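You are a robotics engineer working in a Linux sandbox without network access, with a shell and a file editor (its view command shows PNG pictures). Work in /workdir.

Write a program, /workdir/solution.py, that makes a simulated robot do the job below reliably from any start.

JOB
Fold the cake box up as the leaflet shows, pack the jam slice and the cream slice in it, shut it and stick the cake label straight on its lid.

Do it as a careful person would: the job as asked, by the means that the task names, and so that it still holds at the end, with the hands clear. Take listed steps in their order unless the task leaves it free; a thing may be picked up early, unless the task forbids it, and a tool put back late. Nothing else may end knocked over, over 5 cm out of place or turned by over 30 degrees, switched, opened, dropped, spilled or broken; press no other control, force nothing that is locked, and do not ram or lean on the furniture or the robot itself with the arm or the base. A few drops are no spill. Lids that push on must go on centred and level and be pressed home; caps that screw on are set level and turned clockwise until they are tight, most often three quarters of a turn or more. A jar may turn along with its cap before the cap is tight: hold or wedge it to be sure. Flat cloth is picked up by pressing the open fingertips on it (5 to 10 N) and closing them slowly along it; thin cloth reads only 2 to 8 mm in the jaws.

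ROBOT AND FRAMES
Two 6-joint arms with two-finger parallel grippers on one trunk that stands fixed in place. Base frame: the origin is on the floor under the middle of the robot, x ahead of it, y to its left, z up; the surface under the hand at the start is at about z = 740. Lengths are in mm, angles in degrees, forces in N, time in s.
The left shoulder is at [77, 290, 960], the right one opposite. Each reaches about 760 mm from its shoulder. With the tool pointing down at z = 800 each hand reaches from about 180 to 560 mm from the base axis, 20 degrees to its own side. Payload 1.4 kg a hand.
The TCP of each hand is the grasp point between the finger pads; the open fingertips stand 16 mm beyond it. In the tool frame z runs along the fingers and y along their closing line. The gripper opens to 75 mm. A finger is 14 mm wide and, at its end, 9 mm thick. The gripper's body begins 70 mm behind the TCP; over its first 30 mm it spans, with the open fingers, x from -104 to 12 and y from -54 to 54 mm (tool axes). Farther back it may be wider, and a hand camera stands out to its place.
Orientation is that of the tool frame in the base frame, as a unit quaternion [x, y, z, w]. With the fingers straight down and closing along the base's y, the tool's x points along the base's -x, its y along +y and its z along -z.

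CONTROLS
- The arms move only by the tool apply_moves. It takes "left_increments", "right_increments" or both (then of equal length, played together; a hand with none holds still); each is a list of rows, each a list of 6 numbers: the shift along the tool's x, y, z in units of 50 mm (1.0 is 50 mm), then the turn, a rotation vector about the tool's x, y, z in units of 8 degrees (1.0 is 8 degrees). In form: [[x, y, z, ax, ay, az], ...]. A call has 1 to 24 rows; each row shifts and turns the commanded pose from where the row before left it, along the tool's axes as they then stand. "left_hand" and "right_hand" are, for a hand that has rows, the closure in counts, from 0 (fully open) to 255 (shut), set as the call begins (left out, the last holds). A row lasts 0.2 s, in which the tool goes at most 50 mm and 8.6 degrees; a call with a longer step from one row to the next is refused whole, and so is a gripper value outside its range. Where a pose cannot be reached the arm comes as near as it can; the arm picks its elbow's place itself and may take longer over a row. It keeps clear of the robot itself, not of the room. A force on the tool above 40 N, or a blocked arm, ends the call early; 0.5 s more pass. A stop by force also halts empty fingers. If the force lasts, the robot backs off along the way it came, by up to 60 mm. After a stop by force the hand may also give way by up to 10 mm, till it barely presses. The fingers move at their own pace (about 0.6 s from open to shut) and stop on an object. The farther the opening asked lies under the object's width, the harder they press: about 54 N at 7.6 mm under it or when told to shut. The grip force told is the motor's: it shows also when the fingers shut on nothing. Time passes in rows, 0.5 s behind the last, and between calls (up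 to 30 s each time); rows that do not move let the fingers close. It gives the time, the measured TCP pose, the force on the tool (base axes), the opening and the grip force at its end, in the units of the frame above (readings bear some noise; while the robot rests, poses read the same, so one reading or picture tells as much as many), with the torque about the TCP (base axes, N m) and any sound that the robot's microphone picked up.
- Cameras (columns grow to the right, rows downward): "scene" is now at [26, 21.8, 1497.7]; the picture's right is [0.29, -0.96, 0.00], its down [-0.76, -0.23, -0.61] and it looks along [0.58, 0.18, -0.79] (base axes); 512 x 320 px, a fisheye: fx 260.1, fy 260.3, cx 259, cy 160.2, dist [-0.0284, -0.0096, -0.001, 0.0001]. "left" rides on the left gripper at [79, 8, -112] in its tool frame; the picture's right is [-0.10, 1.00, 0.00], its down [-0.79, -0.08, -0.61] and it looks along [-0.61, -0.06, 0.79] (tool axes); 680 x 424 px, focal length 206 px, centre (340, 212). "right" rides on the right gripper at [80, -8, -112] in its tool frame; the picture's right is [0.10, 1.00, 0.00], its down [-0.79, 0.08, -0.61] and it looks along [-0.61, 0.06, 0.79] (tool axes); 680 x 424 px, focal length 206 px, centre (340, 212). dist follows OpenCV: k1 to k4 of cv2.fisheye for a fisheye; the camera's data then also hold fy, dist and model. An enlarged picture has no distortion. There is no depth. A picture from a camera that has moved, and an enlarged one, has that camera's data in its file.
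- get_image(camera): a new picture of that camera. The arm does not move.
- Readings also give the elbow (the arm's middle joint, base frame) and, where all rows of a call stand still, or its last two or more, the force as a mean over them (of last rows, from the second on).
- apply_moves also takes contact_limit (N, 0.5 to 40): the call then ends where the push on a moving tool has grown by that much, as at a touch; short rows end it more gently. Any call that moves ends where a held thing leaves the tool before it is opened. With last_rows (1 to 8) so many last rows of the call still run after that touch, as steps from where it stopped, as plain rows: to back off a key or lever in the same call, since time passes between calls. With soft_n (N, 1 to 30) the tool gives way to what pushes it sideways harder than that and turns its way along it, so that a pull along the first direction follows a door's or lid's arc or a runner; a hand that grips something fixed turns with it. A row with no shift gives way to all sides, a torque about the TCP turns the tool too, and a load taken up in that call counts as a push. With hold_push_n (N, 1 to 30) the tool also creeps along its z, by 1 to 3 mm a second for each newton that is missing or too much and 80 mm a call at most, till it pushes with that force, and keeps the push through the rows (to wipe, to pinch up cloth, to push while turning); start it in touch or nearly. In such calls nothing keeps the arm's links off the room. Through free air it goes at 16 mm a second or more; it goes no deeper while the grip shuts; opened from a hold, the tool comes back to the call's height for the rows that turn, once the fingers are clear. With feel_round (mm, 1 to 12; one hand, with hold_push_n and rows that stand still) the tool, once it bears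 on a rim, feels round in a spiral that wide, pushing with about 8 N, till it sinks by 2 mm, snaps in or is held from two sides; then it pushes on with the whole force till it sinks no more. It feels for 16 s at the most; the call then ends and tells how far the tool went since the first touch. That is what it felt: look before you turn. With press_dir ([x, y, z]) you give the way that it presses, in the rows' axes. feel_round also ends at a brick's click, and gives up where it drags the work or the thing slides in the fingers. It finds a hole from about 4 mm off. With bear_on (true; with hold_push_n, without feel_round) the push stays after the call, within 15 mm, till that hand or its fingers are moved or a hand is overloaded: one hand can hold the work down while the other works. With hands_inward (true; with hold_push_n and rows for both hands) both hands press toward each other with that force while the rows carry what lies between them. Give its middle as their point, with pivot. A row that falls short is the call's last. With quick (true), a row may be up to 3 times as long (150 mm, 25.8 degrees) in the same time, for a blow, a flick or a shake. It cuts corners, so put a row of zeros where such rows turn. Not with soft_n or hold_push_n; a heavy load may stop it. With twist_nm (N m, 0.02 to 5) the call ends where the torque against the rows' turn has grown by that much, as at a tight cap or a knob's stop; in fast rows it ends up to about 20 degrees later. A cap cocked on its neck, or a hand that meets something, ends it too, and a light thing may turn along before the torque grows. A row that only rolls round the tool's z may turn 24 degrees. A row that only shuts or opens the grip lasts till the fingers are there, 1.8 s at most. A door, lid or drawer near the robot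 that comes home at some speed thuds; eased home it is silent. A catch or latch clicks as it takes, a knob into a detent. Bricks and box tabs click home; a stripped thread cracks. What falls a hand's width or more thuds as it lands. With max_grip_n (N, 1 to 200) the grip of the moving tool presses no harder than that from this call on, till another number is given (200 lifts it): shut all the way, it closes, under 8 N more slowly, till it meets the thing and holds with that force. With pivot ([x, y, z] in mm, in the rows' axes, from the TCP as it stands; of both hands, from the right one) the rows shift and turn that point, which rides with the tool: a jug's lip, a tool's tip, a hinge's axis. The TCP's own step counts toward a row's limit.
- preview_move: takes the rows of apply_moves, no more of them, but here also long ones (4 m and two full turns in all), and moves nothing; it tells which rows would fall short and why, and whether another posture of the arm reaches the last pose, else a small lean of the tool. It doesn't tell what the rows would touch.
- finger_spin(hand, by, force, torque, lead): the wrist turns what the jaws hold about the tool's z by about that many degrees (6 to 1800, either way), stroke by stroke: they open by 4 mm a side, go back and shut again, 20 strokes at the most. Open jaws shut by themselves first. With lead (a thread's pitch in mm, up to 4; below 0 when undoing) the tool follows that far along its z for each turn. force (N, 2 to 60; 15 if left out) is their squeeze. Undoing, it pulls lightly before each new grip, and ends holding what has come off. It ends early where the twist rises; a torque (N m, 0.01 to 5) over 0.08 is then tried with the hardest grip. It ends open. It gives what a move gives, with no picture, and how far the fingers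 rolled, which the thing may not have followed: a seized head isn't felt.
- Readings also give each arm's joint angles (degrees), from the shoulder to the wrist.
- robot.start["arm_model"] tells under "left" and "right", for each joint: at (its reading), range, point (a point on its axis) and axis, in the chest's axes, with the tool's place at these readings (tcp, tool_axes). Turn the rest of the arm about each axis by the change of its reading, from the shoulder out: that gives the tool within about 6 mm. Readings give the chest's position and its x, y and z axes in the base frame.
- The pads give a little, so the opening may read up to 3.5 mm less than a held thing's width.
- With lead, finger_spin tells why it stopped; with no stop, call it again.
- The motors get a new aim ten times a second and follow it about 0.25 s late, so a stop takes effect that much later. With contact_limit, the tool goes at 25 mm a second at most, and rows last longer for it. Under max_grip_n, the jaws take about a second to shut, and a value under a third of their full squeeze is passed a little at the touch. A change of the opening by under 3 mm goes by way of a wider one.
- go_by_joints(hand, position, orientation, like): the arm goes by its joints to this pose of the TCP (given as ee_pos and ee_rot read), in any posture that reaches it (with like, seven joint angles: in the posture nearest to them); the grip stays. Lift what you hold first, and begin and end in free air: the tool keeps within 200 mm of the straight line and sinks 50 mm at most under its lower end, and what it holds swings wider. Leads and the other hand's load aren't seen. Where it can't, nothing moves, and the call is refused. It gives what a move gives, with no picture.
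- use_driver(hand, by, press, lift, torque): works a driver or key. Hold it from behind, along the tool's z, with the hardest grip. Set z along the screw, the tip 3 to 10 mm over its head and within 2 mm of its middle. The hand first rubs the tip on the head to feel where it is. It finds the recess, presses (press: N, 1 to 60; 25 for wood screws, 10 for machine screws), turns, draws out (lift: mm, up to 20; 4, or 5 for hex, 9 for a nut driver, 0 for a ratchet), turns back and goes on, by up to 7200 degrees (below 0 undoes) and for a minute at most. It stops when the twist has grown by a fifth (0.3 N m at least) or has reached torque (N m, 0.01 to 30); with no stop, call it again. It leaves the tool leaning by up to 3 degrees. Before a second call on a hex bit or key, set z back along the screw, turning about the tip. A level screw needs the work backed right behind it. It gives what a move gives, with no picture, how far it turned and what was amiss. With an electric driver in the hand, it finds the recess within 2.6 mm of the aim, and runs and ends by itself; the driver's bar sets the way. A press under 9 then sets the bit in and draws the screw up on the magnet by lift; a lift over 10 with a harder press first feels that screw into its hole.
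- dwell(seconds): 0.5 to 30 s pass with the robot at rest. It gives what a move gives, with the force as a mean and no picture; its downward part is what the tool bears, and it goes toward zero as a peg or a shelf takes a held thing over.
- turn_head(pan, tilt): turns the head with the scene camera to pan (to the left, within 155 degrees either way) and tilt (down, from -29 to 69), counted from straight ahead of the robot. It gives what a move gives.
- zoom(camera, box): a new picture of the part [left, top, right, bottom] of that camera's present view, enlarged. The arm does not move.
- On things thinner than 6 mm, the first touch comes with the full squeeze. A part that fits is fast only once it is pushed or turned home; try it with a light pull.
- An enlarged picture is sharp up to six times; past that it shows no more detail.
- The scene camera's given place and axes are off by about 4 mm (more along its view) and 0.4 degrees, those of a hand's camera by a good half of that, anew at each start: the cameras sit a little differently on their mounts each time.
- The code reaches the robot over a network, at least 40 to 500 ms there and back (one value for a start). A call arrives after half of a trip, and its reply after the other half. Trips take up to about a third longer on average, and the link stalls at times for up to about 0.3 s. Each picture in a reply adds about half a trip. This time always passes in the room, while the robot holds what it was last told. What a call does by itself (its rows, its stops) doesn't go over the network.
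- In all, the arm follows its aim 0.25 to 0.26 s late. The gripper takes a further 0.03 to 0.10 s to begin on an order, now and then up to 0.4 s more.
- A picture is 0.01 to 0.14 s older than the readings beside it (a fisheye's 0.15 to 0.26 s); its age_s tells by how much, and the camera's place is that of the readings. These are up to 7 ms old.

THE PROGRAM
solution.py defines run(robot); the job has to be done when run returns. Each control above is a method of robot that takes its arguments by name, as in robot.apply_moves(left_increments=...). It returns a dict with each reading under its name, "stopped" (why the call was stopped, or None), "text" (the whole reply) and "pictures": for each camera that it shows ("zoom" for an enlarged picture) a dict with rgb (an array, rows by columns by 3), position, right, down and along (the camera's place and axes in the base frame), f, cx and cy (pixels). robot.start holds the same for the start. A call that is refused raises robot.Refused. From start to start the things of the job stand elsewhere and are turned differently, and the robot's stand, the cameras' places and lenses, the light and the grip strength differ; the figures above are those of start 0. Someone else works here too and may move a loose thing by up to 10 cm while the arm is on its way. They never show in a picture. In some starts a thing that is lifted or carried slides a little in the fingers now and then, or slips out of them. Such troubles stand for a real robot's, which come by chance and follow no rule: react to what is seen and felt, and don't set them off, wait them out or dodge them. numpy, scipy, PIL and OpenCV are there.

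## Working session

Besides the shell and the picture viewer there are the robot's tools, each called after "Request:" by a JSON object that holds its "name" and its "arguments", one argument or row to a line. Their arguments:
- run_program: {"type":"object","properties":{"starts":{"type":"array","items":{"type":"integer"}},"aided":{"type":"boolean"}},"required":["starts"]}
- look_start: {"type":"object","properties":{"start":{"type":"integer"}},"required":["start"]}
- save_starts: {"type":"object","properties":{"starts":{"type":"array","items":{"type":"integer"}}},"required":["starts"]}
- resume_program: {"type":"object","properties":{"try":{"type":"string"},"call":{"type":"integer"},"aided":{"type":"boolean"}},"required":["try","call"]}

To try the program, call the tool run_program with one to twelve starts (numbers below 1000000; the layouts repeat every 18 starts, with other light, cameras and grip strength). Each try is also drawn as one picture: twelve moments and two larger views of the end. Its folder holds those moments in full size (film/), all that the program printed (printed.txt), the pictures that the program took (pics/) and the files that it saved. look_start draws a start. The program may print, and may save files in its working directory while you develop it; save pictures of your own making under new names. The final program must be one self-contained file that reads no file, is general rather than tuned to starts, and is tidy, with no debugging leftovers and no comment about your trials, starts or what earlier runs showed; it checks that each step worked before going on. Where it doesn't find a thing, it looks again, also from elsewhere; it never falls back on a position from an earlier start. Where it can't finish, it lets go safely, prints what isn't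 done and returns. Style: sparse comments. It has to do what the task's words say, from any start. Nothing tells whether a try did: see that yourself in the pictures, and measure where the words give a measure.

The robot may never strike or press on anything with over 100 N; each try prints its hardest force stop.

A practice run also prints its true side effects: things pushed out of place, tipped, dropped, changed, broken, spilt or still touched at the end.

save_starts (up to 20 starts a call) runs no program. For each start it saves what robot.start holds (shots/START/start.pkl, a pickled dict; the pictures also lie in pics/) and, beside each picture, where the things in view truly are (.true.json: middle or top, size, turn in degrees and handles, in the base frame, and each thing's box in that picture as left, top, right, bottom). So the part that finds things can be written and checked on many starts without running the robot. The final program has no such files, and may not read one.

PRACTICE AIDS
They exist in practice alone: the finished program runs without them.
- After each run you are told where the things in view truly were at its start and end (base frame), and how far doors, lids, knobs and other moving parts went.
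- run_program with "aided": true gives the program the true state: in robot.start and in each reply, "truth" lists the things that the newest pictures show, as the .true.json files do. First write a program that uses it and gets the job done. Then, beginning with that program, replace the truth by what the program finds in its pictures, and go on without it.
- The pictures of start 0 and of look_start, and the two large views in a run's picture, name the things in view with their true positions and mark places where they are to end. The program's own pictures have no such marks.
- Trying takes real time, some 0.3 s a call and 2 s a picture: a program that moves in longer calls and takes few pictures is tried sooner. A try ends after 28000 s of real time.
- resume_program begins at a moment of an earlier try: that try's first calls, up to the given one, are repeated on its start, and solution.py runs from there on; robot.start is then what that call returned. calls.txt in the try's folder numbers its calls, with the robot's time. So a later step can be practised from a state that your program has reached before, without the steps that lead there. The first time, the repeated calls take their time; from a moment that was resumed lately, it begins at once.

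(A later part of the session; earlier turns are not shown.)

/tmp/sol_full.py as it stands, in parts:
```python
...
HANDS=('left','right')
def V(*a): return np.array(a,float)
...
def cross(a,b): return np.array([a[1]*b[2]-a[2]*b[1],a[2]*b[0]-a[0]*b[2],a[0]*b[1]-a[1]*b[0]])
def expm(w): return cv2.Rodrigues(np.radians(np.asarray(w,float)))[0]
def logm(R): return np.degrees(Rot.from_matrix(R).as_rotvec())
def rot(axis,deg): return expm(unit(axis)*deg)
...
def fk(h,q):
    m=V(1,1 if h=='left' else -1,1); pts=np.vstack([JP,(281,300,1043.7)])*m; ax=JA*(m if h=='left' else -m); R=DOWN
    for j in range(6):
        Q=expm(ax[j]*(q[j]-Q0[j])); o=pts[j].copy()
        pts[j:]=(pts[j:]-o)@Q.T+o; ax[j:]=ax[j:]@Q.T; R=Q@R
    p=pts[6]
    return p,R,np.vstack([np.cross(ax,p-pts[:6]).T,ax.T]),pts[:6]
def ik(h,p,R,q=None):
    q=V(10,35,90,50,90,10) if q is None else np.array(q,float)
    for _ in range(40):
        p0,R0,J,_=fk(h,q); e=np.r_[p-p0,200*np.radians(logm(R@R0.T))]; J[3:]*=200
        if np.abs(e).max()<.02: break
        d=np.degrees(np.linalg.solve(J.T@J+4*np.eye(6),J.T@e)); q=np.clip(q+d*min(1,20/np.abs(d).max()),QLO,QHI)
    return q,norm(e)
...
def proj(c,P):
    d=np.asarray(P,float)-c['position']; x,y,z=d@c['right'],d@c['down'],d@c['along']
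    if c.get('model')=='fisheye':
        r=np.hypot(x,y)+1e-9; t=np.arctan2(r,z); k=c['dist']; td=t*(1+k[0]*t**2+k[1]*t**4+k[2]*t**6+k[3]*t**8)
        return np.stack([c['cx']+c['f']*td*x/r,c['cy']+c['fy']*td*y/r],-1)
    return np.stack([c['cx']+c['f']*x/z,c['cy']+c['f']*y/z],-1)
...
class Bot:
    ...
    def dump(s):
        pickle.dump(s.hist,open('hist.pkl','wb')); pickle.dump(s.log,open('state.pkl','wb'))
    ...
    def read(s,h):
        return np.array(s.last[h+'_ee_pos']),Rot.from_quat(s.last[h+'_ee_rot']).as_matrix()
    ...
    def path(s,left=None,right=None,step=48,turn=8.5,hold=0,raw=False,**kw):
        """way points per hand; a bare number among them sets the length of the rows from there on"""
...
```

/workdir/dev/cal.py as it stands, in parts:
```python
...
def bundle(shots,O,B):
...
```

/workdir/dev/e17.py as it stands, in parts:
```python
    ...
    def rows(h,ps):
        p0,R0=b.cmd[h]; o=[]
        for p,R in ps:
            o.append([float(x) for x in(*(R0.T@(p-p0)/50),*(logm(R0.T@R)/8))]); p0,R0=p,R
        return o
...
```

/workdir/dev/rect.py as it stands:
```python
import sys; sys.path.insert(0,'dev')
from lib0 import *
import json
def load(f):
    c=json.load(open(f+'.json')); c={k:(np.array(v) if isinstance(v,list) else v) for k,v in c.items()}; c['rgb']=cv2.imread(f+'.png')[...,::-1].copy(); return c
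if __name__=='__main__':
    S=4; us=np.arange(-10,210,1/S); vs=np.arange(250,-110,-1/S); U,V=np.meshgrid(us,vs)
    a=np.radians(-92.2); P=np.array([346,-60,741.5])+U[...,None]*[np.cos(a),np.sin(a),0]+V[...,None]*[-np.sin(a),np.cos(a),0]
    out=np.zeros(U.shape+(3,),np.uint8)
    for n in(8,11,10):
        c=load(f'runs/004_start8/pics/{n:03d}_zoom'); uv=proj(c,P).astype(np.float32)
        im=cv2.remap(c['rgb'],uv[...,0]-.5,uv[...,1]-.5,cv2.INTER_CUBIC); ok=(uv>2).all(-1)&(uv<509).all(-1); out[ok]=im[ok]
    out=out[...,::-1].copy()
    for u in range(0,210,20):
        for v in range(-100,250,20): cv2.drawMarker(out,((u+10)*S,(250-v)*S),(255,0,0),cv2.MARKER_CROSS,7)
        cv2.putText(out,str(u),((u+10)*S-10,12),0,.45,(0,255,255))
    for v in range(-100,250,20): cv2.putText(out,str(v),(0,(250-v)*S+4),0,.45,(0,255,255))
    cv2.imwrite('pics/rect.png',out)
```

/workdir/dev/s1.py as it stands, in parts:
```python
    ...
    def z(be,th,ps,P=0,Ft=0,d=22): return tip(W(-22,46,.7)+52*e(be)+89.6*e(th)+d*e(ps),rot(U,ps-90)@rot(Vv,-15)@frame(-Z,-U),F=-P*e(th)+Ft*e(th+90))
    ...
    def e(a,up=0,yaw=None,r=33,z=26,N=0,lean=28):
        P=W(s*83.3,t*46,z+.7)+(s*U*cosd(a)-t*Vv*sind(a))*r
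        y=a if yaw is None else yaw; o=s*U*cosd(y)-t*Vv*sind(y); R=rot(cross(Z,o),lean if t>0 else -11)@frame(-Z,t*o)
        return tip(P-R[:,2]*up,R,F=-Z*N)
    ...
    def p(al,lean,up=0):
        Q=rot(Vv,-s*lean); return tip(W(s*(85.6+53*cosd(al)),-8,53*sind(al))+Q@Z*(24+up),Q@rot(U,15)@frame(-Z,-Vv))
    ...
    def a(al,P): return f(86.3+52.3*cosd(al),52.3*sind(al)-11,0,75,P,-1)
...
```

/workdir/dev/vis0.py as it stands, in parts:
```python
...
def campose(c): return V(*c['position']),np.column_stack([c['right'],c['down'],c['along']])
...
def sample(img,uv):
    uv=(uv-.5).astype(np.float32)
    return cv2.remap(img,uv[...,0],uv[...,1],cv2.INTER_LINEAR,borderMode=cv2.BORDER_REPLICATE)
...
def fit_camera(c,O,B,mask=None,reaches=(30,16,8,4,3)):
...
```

View /workdir/pics/m.png

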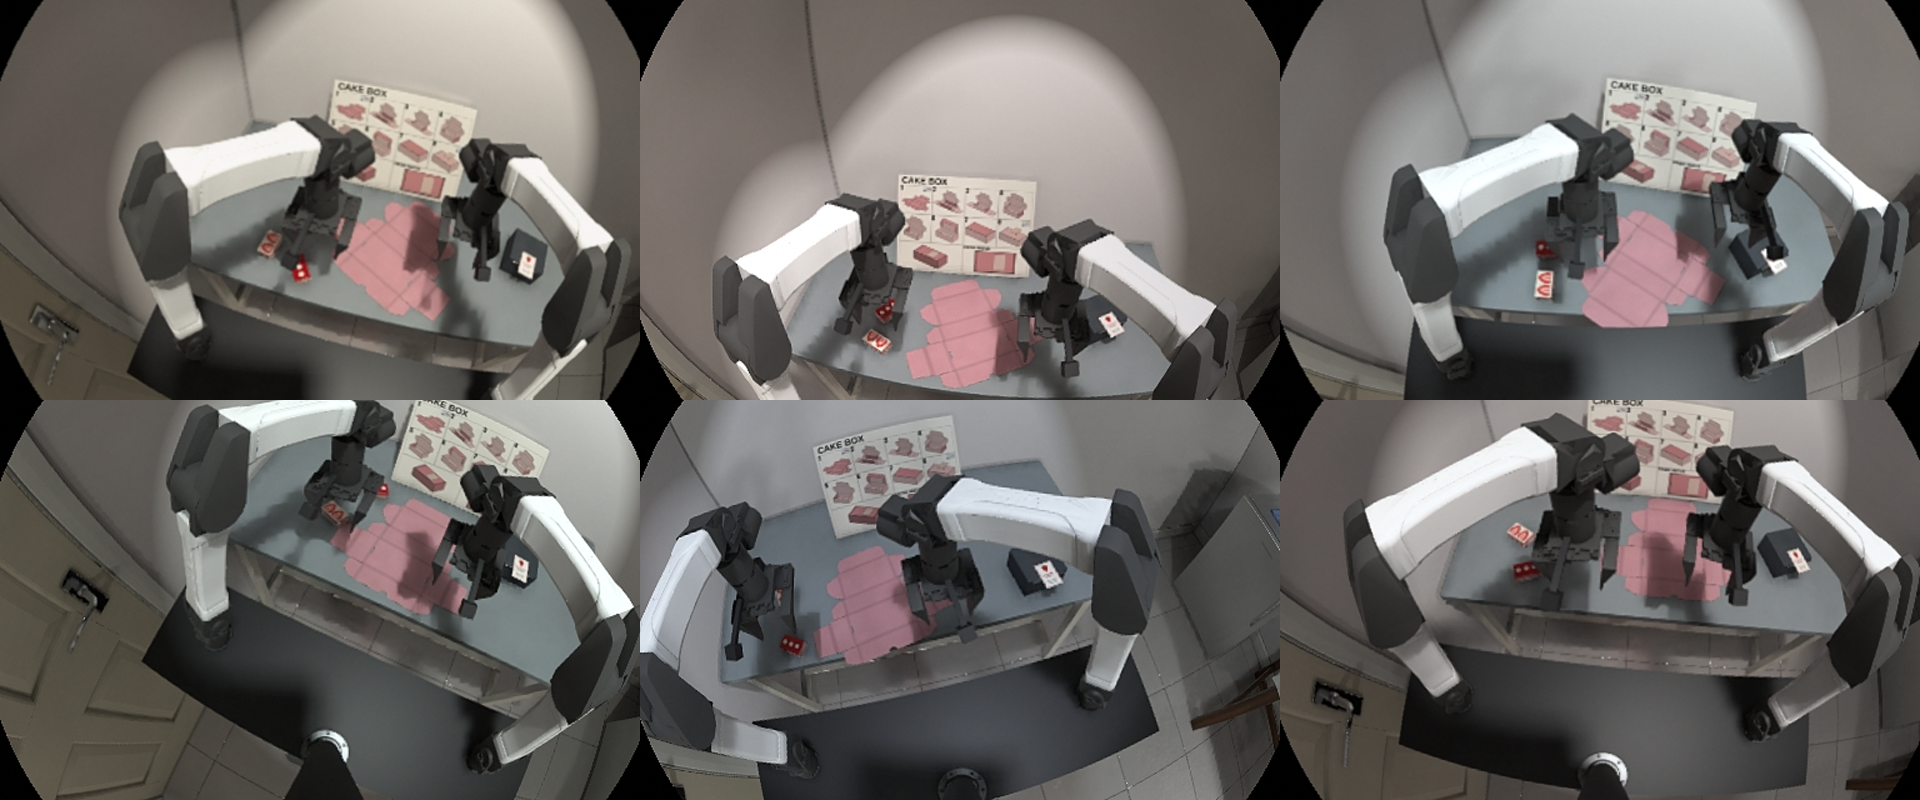

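```bash
cd /workdir; python3 - <<'E'
import sys; sys.path.insert(0,'dev')
from rect import *
import glob
ims=[]
for r in ['070_start0','070_start4','070_start7','070_start14','070_start16','070_start1']:
    c=load(f'runs/{r}/pics/003_scene')
    S=0.46; xs=np.arange(950,100,-1/S); ys=np.arange(680,-720,-1/S); Yg,Xg=np.meshgrid(ys,xs)
    P=np.stack([Xg,Yg,Xg*0+740],-1); uv=proj(c,P).astype(np.float32)
    im=cv2.remap(c['rgb'],uv[...,0],uv[...,1],cv2.INTER_CUBIC)[...,::-1].copy()
    px=lambda p:(int((680-p[1])*S),int((950-p[0])*S))
    for x in range(200,901,100):
        for y in range(-600,601,100): cv2.circle(im,px((x,y)),1,(255,0,0) if y and x!=400 else (0,255,255),-1)
    cv2.putText(im,r[4:],(5,20),0,.7,(0,255,255),2); ims.append(im)
cv2.imwrite('pics/m.png',np.vstack([np.hstack(ims[i:i+3]) for i in(0,3)]))
E
```

```text
(no output)
```

View /workdir/pics/m.png

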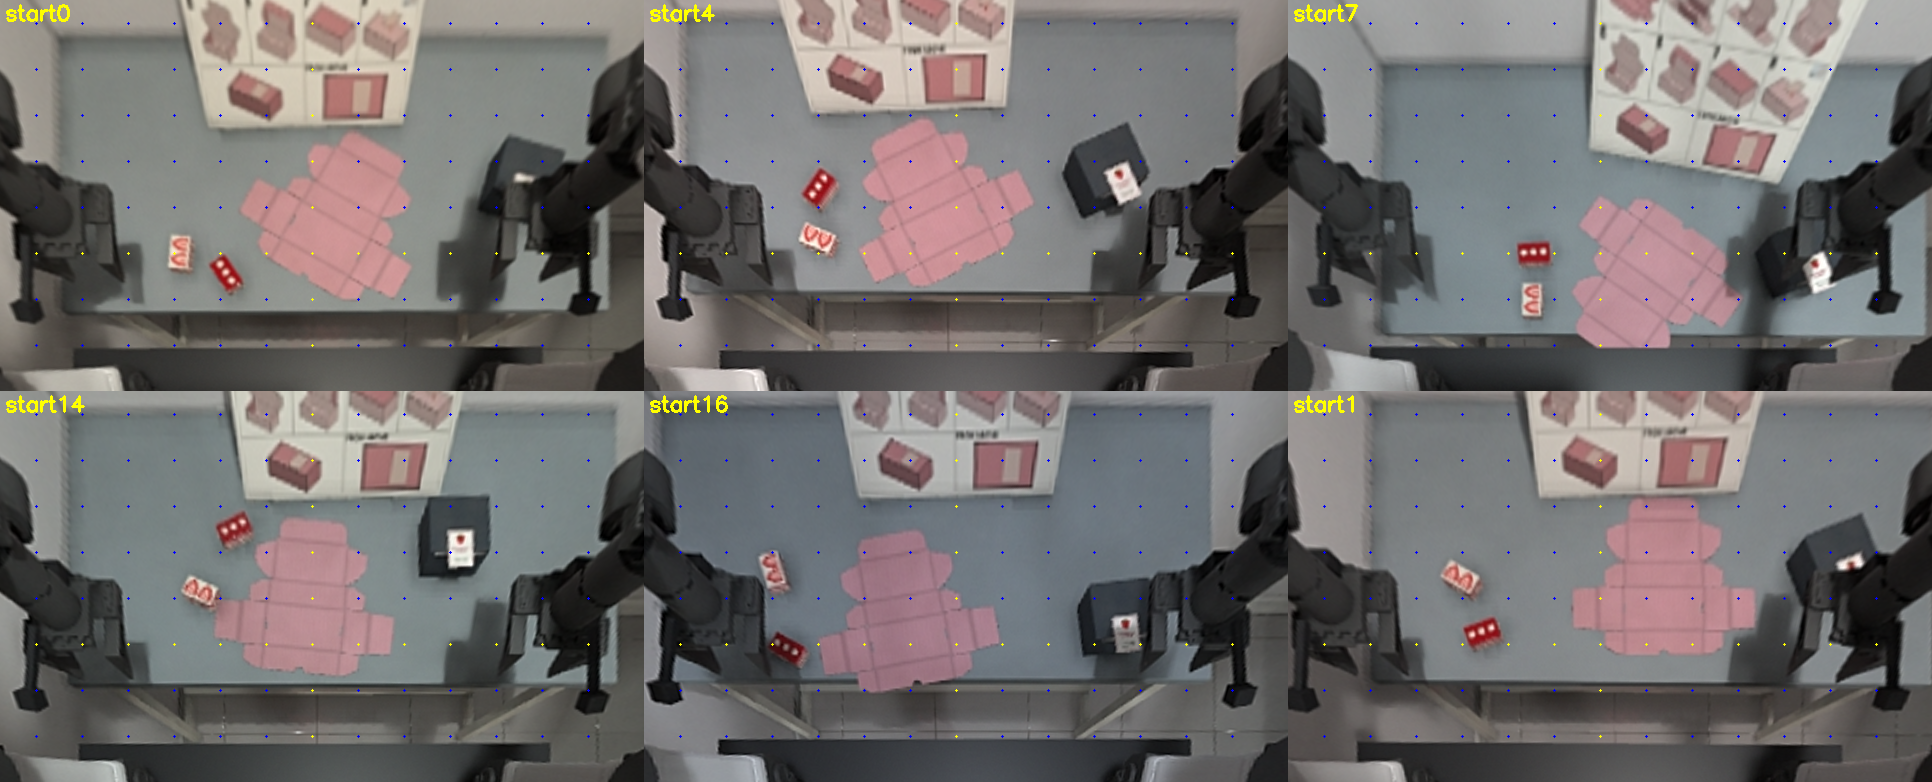

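```bash
cd /workdir; cat > /tmp/t1.py <<'E'
import json,glob,sys
for f in('lib2','card','vis0','cal'): exec(open(f'/workdir/dev/{f}.py').read())
def load(f):
    c=json.load(open(f+'.json')); c={k:(np.array(v) if isinstance(v,list) else v) for k,v in c.items()}; c['rgb']=cv2.imread(f+'.png')[...,::-1].copy(); return c
np.set_printoptions(precision=2)
for r in ['070_start0','070_start4','070_start7','070_start14','070_start16']:
    H=pickle.load(open(f'runs/{r}/hist.pkl','rb')); t=[t for t in H[2][4]['truth'] if t['name']=='cake box'][0]
    O=V(*t['centre'][:2],740); B=rot(Z,t['yaw']); c=load(f'runs/{r}/pics/033_zoom')
    p,R,g,n,rms,_=fit_camera(c,O,B); p0,R0=campose(c); D=R0@R.T
    P=p0+D@(O-p); P=p0+(P-p0)*(740-p0[2])/(P[2]-p0[2])
    shots=pickle.load(open(f'runs/{r}/shots.pkl','rb')); x,res=bundle(shots,O,B)
    print(r,g,n,round(rms,2),c['rgb'].shape,c['f'],'scene d',P-O,'campos',p-p0,logm(R@R0.T),'bundle d',x[:3])
    rr=least_squares(lambda y:y,np.zeros(1))
    print(res[3:][12:42].reshape(5,6)); print(res[3:][54:].reshape(5,6))
E
python3 /tmp/t1.py
```

```text
070_start0 242 245 0.19 (512, 512, 3) 434.6 scene d [2.42 8.81 0.  ] campos [ 0.11 -2.06  5.79] [-0.12  0.31 -0.7 ] bundle d [ 7.03 -5.87 -0.62]
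[[ 0.55  0.43 -0.22 -0.65 -0.18  0.53]
 [-0.51 -0.75 -0.18 -0.06 -0.64  0.07]
 [-0.27 -0.02  0.74  0.55  0.19 -0.42]
 [-0.16  0.53 -0.6   0.07  0.32  0.3 ]
 [ 0.2  -0.24  0.27  0.54 -0.22 -0.46]]
[[ 0.76 -0.7  -0.01  0.36 -0.22 -0.86]
 [ 0.06  0.72 -0.27  0.2   0.09  0.16]
 [-0.41  0.39  0.1  -0.36 -0.16  0.01]
 [-0.1  -0.32 -0.08  0.02  0.68  0.21]
 [-0.11 -0.03  0.43 -0.6  -0.12  0.16]]
070_start4 242 244 0.17 (512, 512, 3) 434.6 scene d [-4.33 -1.28  0.  ] campos [ 4.91 -1.88  1.4 ] [-0.08  0.07  0.56] bundle d [-2.23 -4.05 -1.38]
[[ 0.56 -0.22  0.19 -0.31 -0.42  0.83]
 [-0.17 -1.23 -0.44 -0.12 -0.03 -0.2 ]
 [-0.43 -0.14  0.49  0.62 -0.17 -0.22]
 [-0.19  0.72 -0.48 -0.03  0.42  0.18]
 [ 0.03  0.69  0.43  0.44 -0.09 -0.51]]
[[ 0.9   0.15  0.08  0.41 -0.31 -0.33]
 [-0.76  0.35  0.23  0.16 -0.39 -0.25]
 [ 0.07  0.54  0.75 -0.33  0.52  0.6 ]
 [-0.23 -1.1  -1.01 -0.49  0.61 -0.16]
 [ 0.28  0.05 -0.06 -0.11 -0.48  0.31]]
070_start7 0 0 nan (512, 512, 3) 446.9 scene d [-0.01 -0.    0.  ] campos [0. 0. 0.] [-0. -0. -0.] bundle d [-6.36  2.4   0.47]
[[ 0.37  0.3  -0.01 -0.83 -1.04 -0.04]
 [-0.53 -0.15  0.12 -0.02 -0.25  0.53]
 [ 0.7   0.69 -0.02  0.39  0.48 -0.52]
 [-0.93  0.15  0.21 -0.1   0.49 -0.09]
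 [ 0.4  -0.63 -0.47  0.44  0.18 -0.21]]
[[ 0.52 -0.04 -0.32 -0.41 -0.5  -1.05]
 [-0.05  0.69 -0.15 -0.06 -0.08 -0.04]
 [ 0.22 -0.04  0.52 -0.4  -0.08  0.52]
 [-0.16 -1.1  -0.28  0.74  0.58  0.49]
 [-0.57  0.04  0.52  0.01  0.02  0.48]]
070_start14 236 241 0.19 (512, 512, 3) 434.6 scene d [-8.31 -3.44  0.  ] campos [ 5.27 -0.97  3.61] [ 0.37 -0.05 -0.08] bundle d [0.3  7.76 1.27]
[[ 1.   -0.06  0.17 -0.65 -0.81  0.57]
 [-0.18 -0.8   0.43  0.16  0.58  0.17]
 [-0.39 -0.77  0.15  0.15 -0.37 -0.13]
 [-0.41  1.92 -0.65 -0.17  0.7  -0.08]
 [ 0.31 -0.02 -0.02  0.57  0.01 -0.3 ]]
[[ 0.59  0.14  0.06  0.09 -0.5  -0.58]
 [-0.32  0.23 -0.31  0.19 -0.    0.04]
 [-0.51  0.64  0.38 -0.38 -0.03  0.29]
 [-0.29 -0.87 -0.65  0.22  0.43 -0.1 ]
 [ 0.3  -0.07  0.62 -0.44 -0.31  0.18]]
070_start16 244 248 0.17 (512, 512, 3) 434.6 scene d [1.76 2.53 0.  ] campos [-2.36  0.09  1.71] [-0.04  0.05 -0.34] bundle d [-1.34  2.88  0.66]
[[ 0.7  -0.16  0.32 -0.02 -0.28  0.75]
 [-0.1  -0.6   0.35 -0.42  0.47 -0.28]
 [ 0.1  -0.58 -0.03  0.05 -0.61 -0.1 ]
 [-0.41  1.13 -0.57  0.38  0.44  0.32]
 [-0.2  -0.14 -0.02  0.39 -0.19 -0.29]]
[[ 0.07  1.69 -0.08  0.28 -0.24 -0.8 ]
 [-0.21  1.22  0.25 -0.16  0.44 -0.49]
 [ 0.05 -0.04  1.   -0.42 -0.56  0.07]
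 [-0.28 -1.16 -1.09 -0.29  0.49  0.49]
 [ 0.32 -0.97  0.16 -0.64 -0.66  0.39]]
numpy/_core/fromnumeric.py:3860: RuntimeWarning: Mean of empty slice.
  return _methods._mean(a, axis=axis, dtype=dtype,
numpy/_core/_methods.py:144: RuntimeWarning: invalid value encountered in scalar divide
  ret = ret.dtype.type(ret / rcount)
```

```bash
cd /workdir; for r in 056 057 060 062 063 064 071; do echo $r $(ls runs/$r*/pics/*.png 2>/dev/null | xargs -n1 basename); done; cat mont.py; python3 mont.py m 3 640 runs/057*/pics/*.png runs/063*/pics/*.png 2>&1 | tail -1
```

```text
056
057
060
062
063
064 156_scene.png
071 034_scene.png
import sys,cv2,numpy as np
# mont.py out cols width files...
out,cols,w=sys.argv[1],int(sys.argv[2]),int(sys.argv[3])
ims=[]
for f in sys.argv[4:]:
    i=cv2.imread(f); i=cv2.resize(i,(w,int(i.shape[0]*w/i.shape[1])),interpolation=cv2.INTER_AREA)
    cv2.putText(i,f.split('/')[-1][:-4],(3,14),0,0.5,(0,255,255),1); ims.append(i)
rows=[]
for k in range(0,len(ims),cols):
    r=ims[k:k+cols]; h=max(i.shape[0] for i in r); R=np.zeros((h,w*cols,3),np.uint8)
    for j,i in enumerate(r): R[:i.shape[0],j*w:(j+1)*w]=i
    rows.append(R)
cv2.imwrite('/workdir/pics/'+out+'.png',np.vstack(rows))
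AttributeError: 'NoneType' object has no attribute 'shape'basename: missing operand
Try 'basename --help' for more information.
basename: missing operand
Try 'basename --help' for more information.
basename: missing operand
Try 'basename --help' for more information.
basename: missing operand
Try 'basename --help' for more information.
basename: missing operand
Try 'basename --help' for more information.
```

View /workdir/pics/m.png

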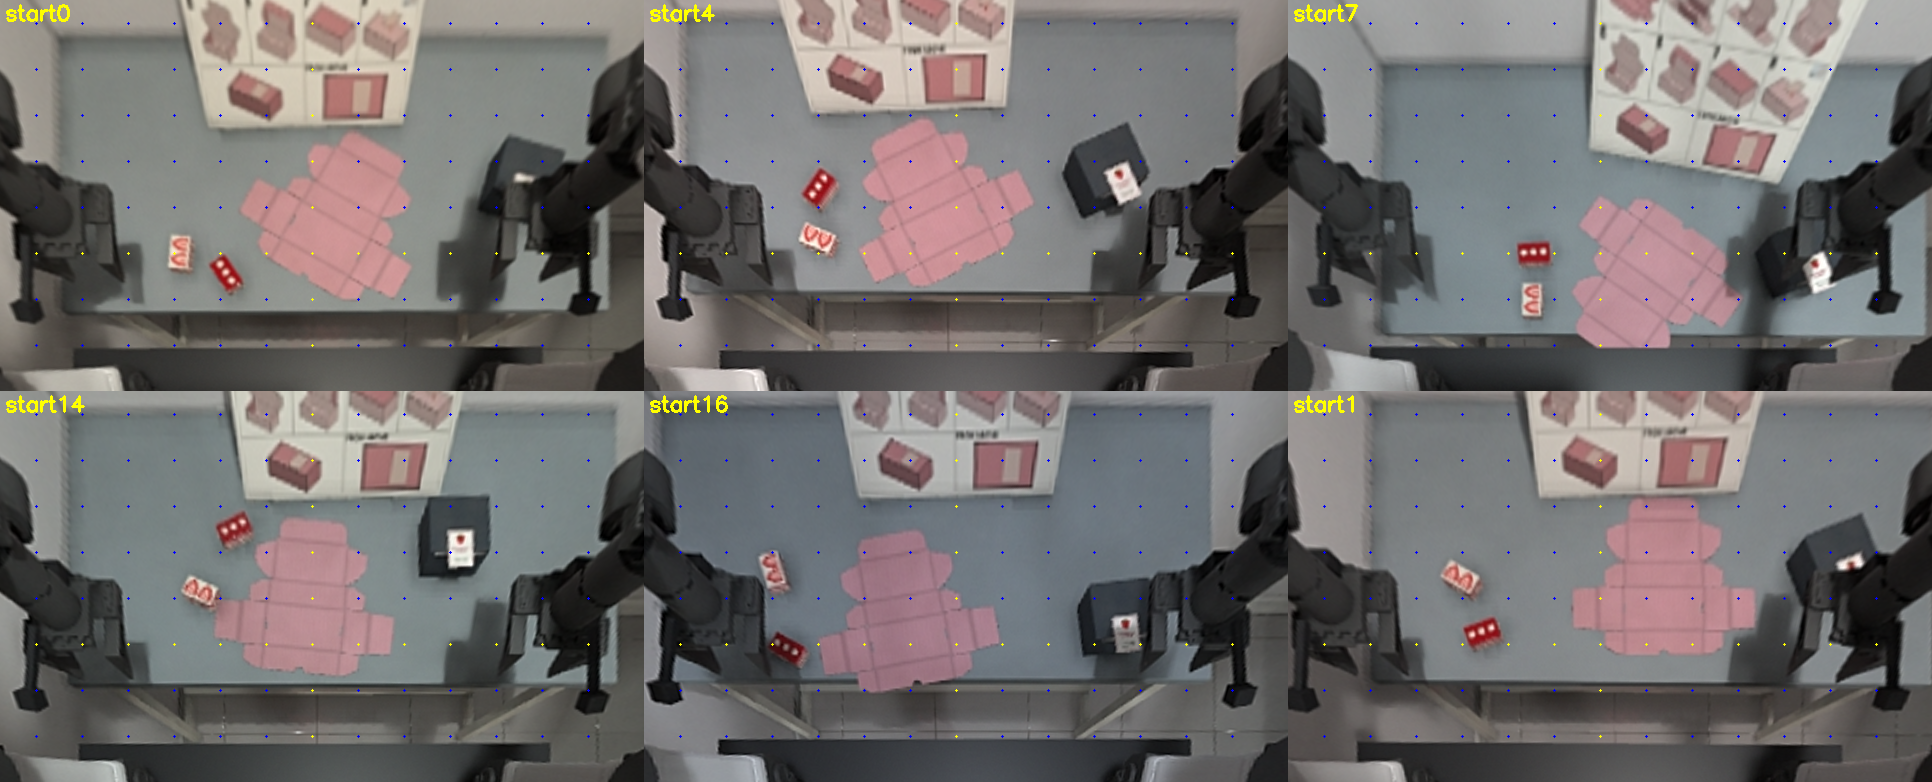

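```bash
cd /workdir; cat > dev/off.py <<'E'
import json,glob,sys,pickle
def load(f):
    c=json.load(open(f+'.json')); c={k:(np.array(v) if isinstance(v,list) else v) for k,v in c.items()}; c['rgb']=cv2.imread(f+'.png')[...,::-1].copy(); return c
def shot_truth(s):
    T={}
    for f in glob.glob(f'/workdir/shots/{s}/pics/*.true.json'):
        for t in json.load(open(f))['things']: T[t['name']]=t
    return T
E
cat > /tmp/t1.py <<'E'
for f in('lib2','card','vis0','off'): exec(open(f'/workdir/dev/{f}.py').read())
np.set_printoptions(precision=2)
for s in range(18):
    T=shot_truth(s); t=T['cake box']; O=V(*t['centre'][:2],741); B=rot(Z,t['yaw']); out=[]
    for cam in('scene','left','right'):
        c=load(f'shots/{s}/pics/000_{cam}'); img=c['rgb'].astype(np.float32)
        def col(P):
            uv=proj(c,P); ok=(uv>3).all(1)&(uv<V(*img.shape[1::-1])-3).all(1); a=sample(img,uv[ok][None])[0]; a=a[a.sum(1)>200]; return np.median(a,0)
        pk=col(O+np.array([(u,v,0) for u in range(-60,61,10) for v in range(-80,200,10)])@B.T)
        tb=col(O+np.array([(u,v,0) for u in(-200,-180,-160,160,180,200) for v in range(70,200,10)])@B.T)
        f=lambda a:np.round([np.log(a[0]/a[1]),np.log(a[2]/a[1]),a[1]/100],2)
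        out+=[f(pk),f(tb),'|']
    print(s,*out)
E
python3 /tmp/t1.py 2>&1 | grep -v -i warn
```

```text
0 [ 0.32 -0.    1.43] [-0.03 -0.04  1.39] | [ 0.33 -0.01  1.37] [-0.03 -0.05  1.31] | [ 0.32 -0.02  1.3 ] [-0.05 -0.05  1.3 ] |
1 [0.37 0.04 0.78] [ 0.02 -0.01  0.75] | [0.37 0.06 0.74] [-0.05  0.03  1.33] | [0.35 0.04 1.22] [0.18 0.01 1.28] |
2 [0.31 0.07 1.29] [-0.06  0.03  1.21] | [0.27 0.07 1.3 ] [-0.08  0.03  1.36] | [0.28 0.08 1.33] [-0.05  0.04  1.32] |
3 [0.3  0.03 1.47] [-0.   -0.03  0.79] | [ 0.35 -0.01  1.34] [ 0.   -0.04  1.3 ] | [ 0.36 -0.    1.37] [ 0.01 -0.04  1.46] |
4 [0.34 0.04 1.48] [-0.01 -0.    1.33] | [0.31 0.05 1.44] [0.08 0.01 1.16] | [0.29 0.04 1.09] [-0.08  0.01  1.07] |
5 [0.28 0.09 1.43] [-0.05  0.07  1.35] | [0.31 0.07 1.29] [-0.01  0.04  1.28] | [0.29 0.1  1.17] [-0.07  0.07  1.17] |
6 [0.32 0.02 1.34] [-0.04 -0.01  1.28] | [0.29 0.06 1.16] [-0.09  0.01  0.99] | [0.34 0.02 1.24] [-0.02 -0.01  1.19] |
7 [0.27 0.06 1.48] [-0.06  0.01  0.91] | [0.33 0.04 1.24] [ 0.06 -0.06  1.19] | [0.33 0.06 1.31] [ 0.   -0.01  0.7 ] |
8 [ 0.39 -0.06  1.41] [ 0.07 -0.1   0.85] | [ 0.38 -0.05  1.5 ] [ 0.03 -0.08  1.5 ] | [ 0.42 -0.04  1.25] [ 0.07 -0.08  1.24] |
9 [0.29 0.05 1.25] [-0.08  0.01  1.31] | [0.3  0.04 1.27] [-0.06  0.01  1.34] | [0.33 0.04 1.02] [-0.05 -0.01  1.15] |
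10 [ 0.34 -0.02  1.59] [ 0.   -0.05  1.53] | [ 0.34 -0.    1.59] [ 0.   -0.04  1.56] | [ 0.33 -0.01  1.54] [-0.02 -0.04  1.49] |
11 [ 0.34 -0.01  1.43] [ 0.01 -0.06  1.3 ] | [ 0.35 -0.01  1.49] [ 0.07 -0.07  1.37] | [ 0.32 -0.01  1.62] [ 0.18 -0.08  1.06] |
12 [0.37 0.03 1.41] [ 0.02 -0.01  1.35] | [0.31 0.04 1.38] [-0.04  0.    1.34] | [0.31 0.05 1.34] [-0.05  0.01  1.31] |
13 [ 0.36 -0.02  1.73] [ 0.05 -0.06  1.6 ] | [0.39 0.03 1.52] [ 0.05 -0.    1.45] | [ 0.37 -0.03  1.5 ] [ 0.02 -0.05  1.49] |
14 [0.29 0.03 1.3 ] [-0.05 -0.    0.81] | [0.32 0.01 1.18] [-0.04 -0.02  1.15] | [0.35 0.03 1.23] [-0.02 -0.    1.28] |
15 [0.33 0.05 1.38] [-0.03  0.01  1.28] | [0.32 0.07 1.19] [-0.04  0.03  1.14] | [0.28 0.06 1.24] [-0.01  0.02  0.86] |
16 [0.29 0.11 1.14] [-0.09  0.07  1.13] | [0.33 0.09 1.11] [-0.05  0.05  1.14] | [0.28 0.09 1.32] [-0.09  0.05  1.37] |
17 [0.31 0.05 1.34] [-0.06  0.    0.98] | [0.33 0.04 1.24] [ 0.18 -0.    0.68] | [0.34 0.03 1.23] [-0.04 -0.    1.12] |
```

```bash
cd /workdir; ls runs/*/shots.pkl; cat > dev/cal3.py <<'E'
for f in('lib2','card','vis0','cal','off'): exec(open(f'/workdir/dev/{f}.py').read())
np.set_printoptions(precision=2)
D=[]
for r in sorted(glob.glob('runs/*/shots.pkl')):
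    d=r[:-10]
    if not d[5:8] in('029','035','070'): continue
    H=pickle.load(open(d+'/hist.pkl','rb')); t=[t for e in H for t in e[4].get('truth',[]) if t['name']=='cake box'][0]; shots=pickle.load(open(r,'rb'))
    idx=[i for i,e in enumerate(H) if e[1]=='get_image' and e[2]['camera']!='scene']; S=[]
    for i,sh in zip(idx,shots):
        h,q=sh[:2]; rows=H[i-1][2][h+'_increments']; p,R=H[i-1][3][h]; qs=[ik(h,p,R,q)[0]]
        for w in rows[::-1]:
            R=R@expm(V(*w[3:])*8).T; p=p-R@V(*w[:3])*50; qs.append(ik(h,p,R,qs[-1])[0])
        qs=np.array(qs[::-1]); S.append((*sh,qs))
    D.append((d,V(*t['centre'][:2],740),t['yaw'],S))
pickle.dump(D,open('dev/calD.pkl','wb'))
def grav(h,q):
    p,R,J,pts=fk(h,q); ax=J[3:].T; m=[(1,(pts[1]+pts[2])/2,1.2),(2,(pts[2]+pts[3])/2,1.2),(3,pts[4],.5),(4,pts[5],.4),(5,p-R[:,2]*110,.9)]
    return np.array([sum(ax[j]@cross(c-pts[j],-Z*9.81*w)/1000 for k,c,w in m if k>=j) for j in range(6)])
def play(qs,w):
    s=np.zeros(6)
    for a,b in zip(qs,qs[1:]): s=np.clip(s+(b-a)/w,-1,1)
    return s
for d,O,yaw,S in D:
    for i,s in enumerate(S): S[i]=(*s[:6],grav(s[0],s[1]),play(s[6],1.))
def one(x,G,O,S,tie):
    out=[x[:2]/tie[0],x[2:3]/tie[1]]; Dm=rot(Z,x[2])
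    for k,h in enumerate(HANDS):
        off,m=x[3+12*k:9+12*k],x[9+12*k:15+12*k]; out+=[off/V(1,1,1.2,2,2,3),m[:3]/2,m[3:]/.2]
        for hh,q,cp,cR,p,R,g,pl in S:
            if hh!=h: continue
            a,A=fk(h,q+off+G[:6]*pl+G[6:12]*g+G[12:18]*np.tanh(g/.1))[:2]; p=O+V(x[0],x[1],0)+Dm@(p-O); E=Dm@R@(A@expm(m[3:])@cR).T
            out+=[(p-E@A@(cp+m[:3])-a)/.5,logm(E)/.15]
    return np.concatenate(out)
n=len(D)
def jac(f,x):
    r=f(x); return r,np.array([(f(x+e*1e-3)-r)/1e-3 for e in np.eye(len(x))]).T
for name,use,tie in(('none',[],(.4,.3)),('none free',[],(15,3)),('play',range(6),(.4,.3)),('all',range(18),(.4,.3))):
    G=np.zeros(18); Xs=np.zeros((n,27)); use=list(use)
    for it in range(3):
        A=np.zeros((18+27*n,)*2); g=np.zeros(18+27*n); A[:18,:18]=np.diag([1 if i in use else 1e8 for i in range(18)]); g[:18]=G; tot=0
        for k,(d,O,yaw,S) in enumerate(D):
            r,J=jac(lambda z:one(z[18:],z[:18],O,S,tie),np.r_[G,Xs[k]]); ix=np.r_[:18,18+27*k:45+27*k]; A[np.ix_(ix,ix)]+=J.T@J; g[ix]+=J.T@r; tot+=r@r
        dx=-np.linalg.solve(A,g); G+=dx[:18]; Xs+=dx[18:].reshape(n,27)
    print(name,'chi2/start',tot/n,G.reshape(3,6))
    if name in('play','all'):
        for d,O,yaw,S in D: r=least_squares(one,np.zeros(27),args=(G,O,S,(15,3))); print('  ',d,r.x[:3],2*r.cost)
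E
time python3 dev/cal3.py
```

```text
runs/029_start2/shots.pkl
runs/035_start3/shots.pkl
runs/070_start0/shots.pkl
runs/070_start14/shots.pkl
runs/070_start16/shots.pkl
runs/070_start4/shots.pkl
runs/070_start7/shots.pkl
none chi2/start 93.70074616449959 [[-0. -0.  0. -0.  0.  0.]
 [ 0.  0.  0.  0.  0.  0.]
 [ 0. -0.  0.  0.  0. -0.]]
none free chi2/start 56.00377603195974 [[-0. -0.  0. -0.  0.  0.]
 [ 0.  0.  0.  0.  0.  0.]
 [ 0.  0.  0.  0.  0. -0.]]
play chi2/start 76.84438145527945 [[-0.11 -0.01 -0.02 -0.08 -0.07  0.03]
 [ 0.    0.    0.    0.    0.    0.  ]
 [ 0.    0.    0.    0.    0.    0.  ]]
   runs/029_start2 [ 6.79 -1.63 -0.68] 25.646773557858307
   runs/035_start3 [0.82 1.02 0.64] 41.81910643250757
   runs/070_start0 [ 6.83 -6.77 -0.68] 27.721912833041312
   runs/070_start14 [0.19 8.94 1.28] 30.690015471473316
   runs/070_start16 [-1.48  3.32  0.75] 57.8154949240623
   runs/070_start4 [-2.17 -4.06 -1.37] 33.09480731308672
   runs/070_start7 [-7.13  0.08  0.22] 60.40866541065057
all chi2/start 70.1774554016799 [[-0.09  0.01  0.02 -0.05 -0.07  0.05]
 [ 0.    0.02  0.24 -0.12  0.13  0.54]
 [ 0.   -0.25 -0.86  0.07 -0.02  0.01]]
   runs/029_start2 [ 6.18 -1.09 -0.61] 23.70881886478223
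   runs/035_start3 [0.35 1.2  0.66] 33.69630335767132
   runs/070_start0 [ 6.53 -6.67 -0.65] 25.26011214584446
   runs/070_start14 [-0.16  8.99  1.29] 24.553135276780456
   runs/070_start16 [-1.58  3.    0.7 ] 46.770678593829864
   runs/070_start4 [-2.37 -3.94 -1.36] 27.633828347202694
   runs/070_start7 [-7.32  1.28  0.38] 55.580008480094314
real	1m4.350s
user	1m2.969s
sys	0m0.231s
```

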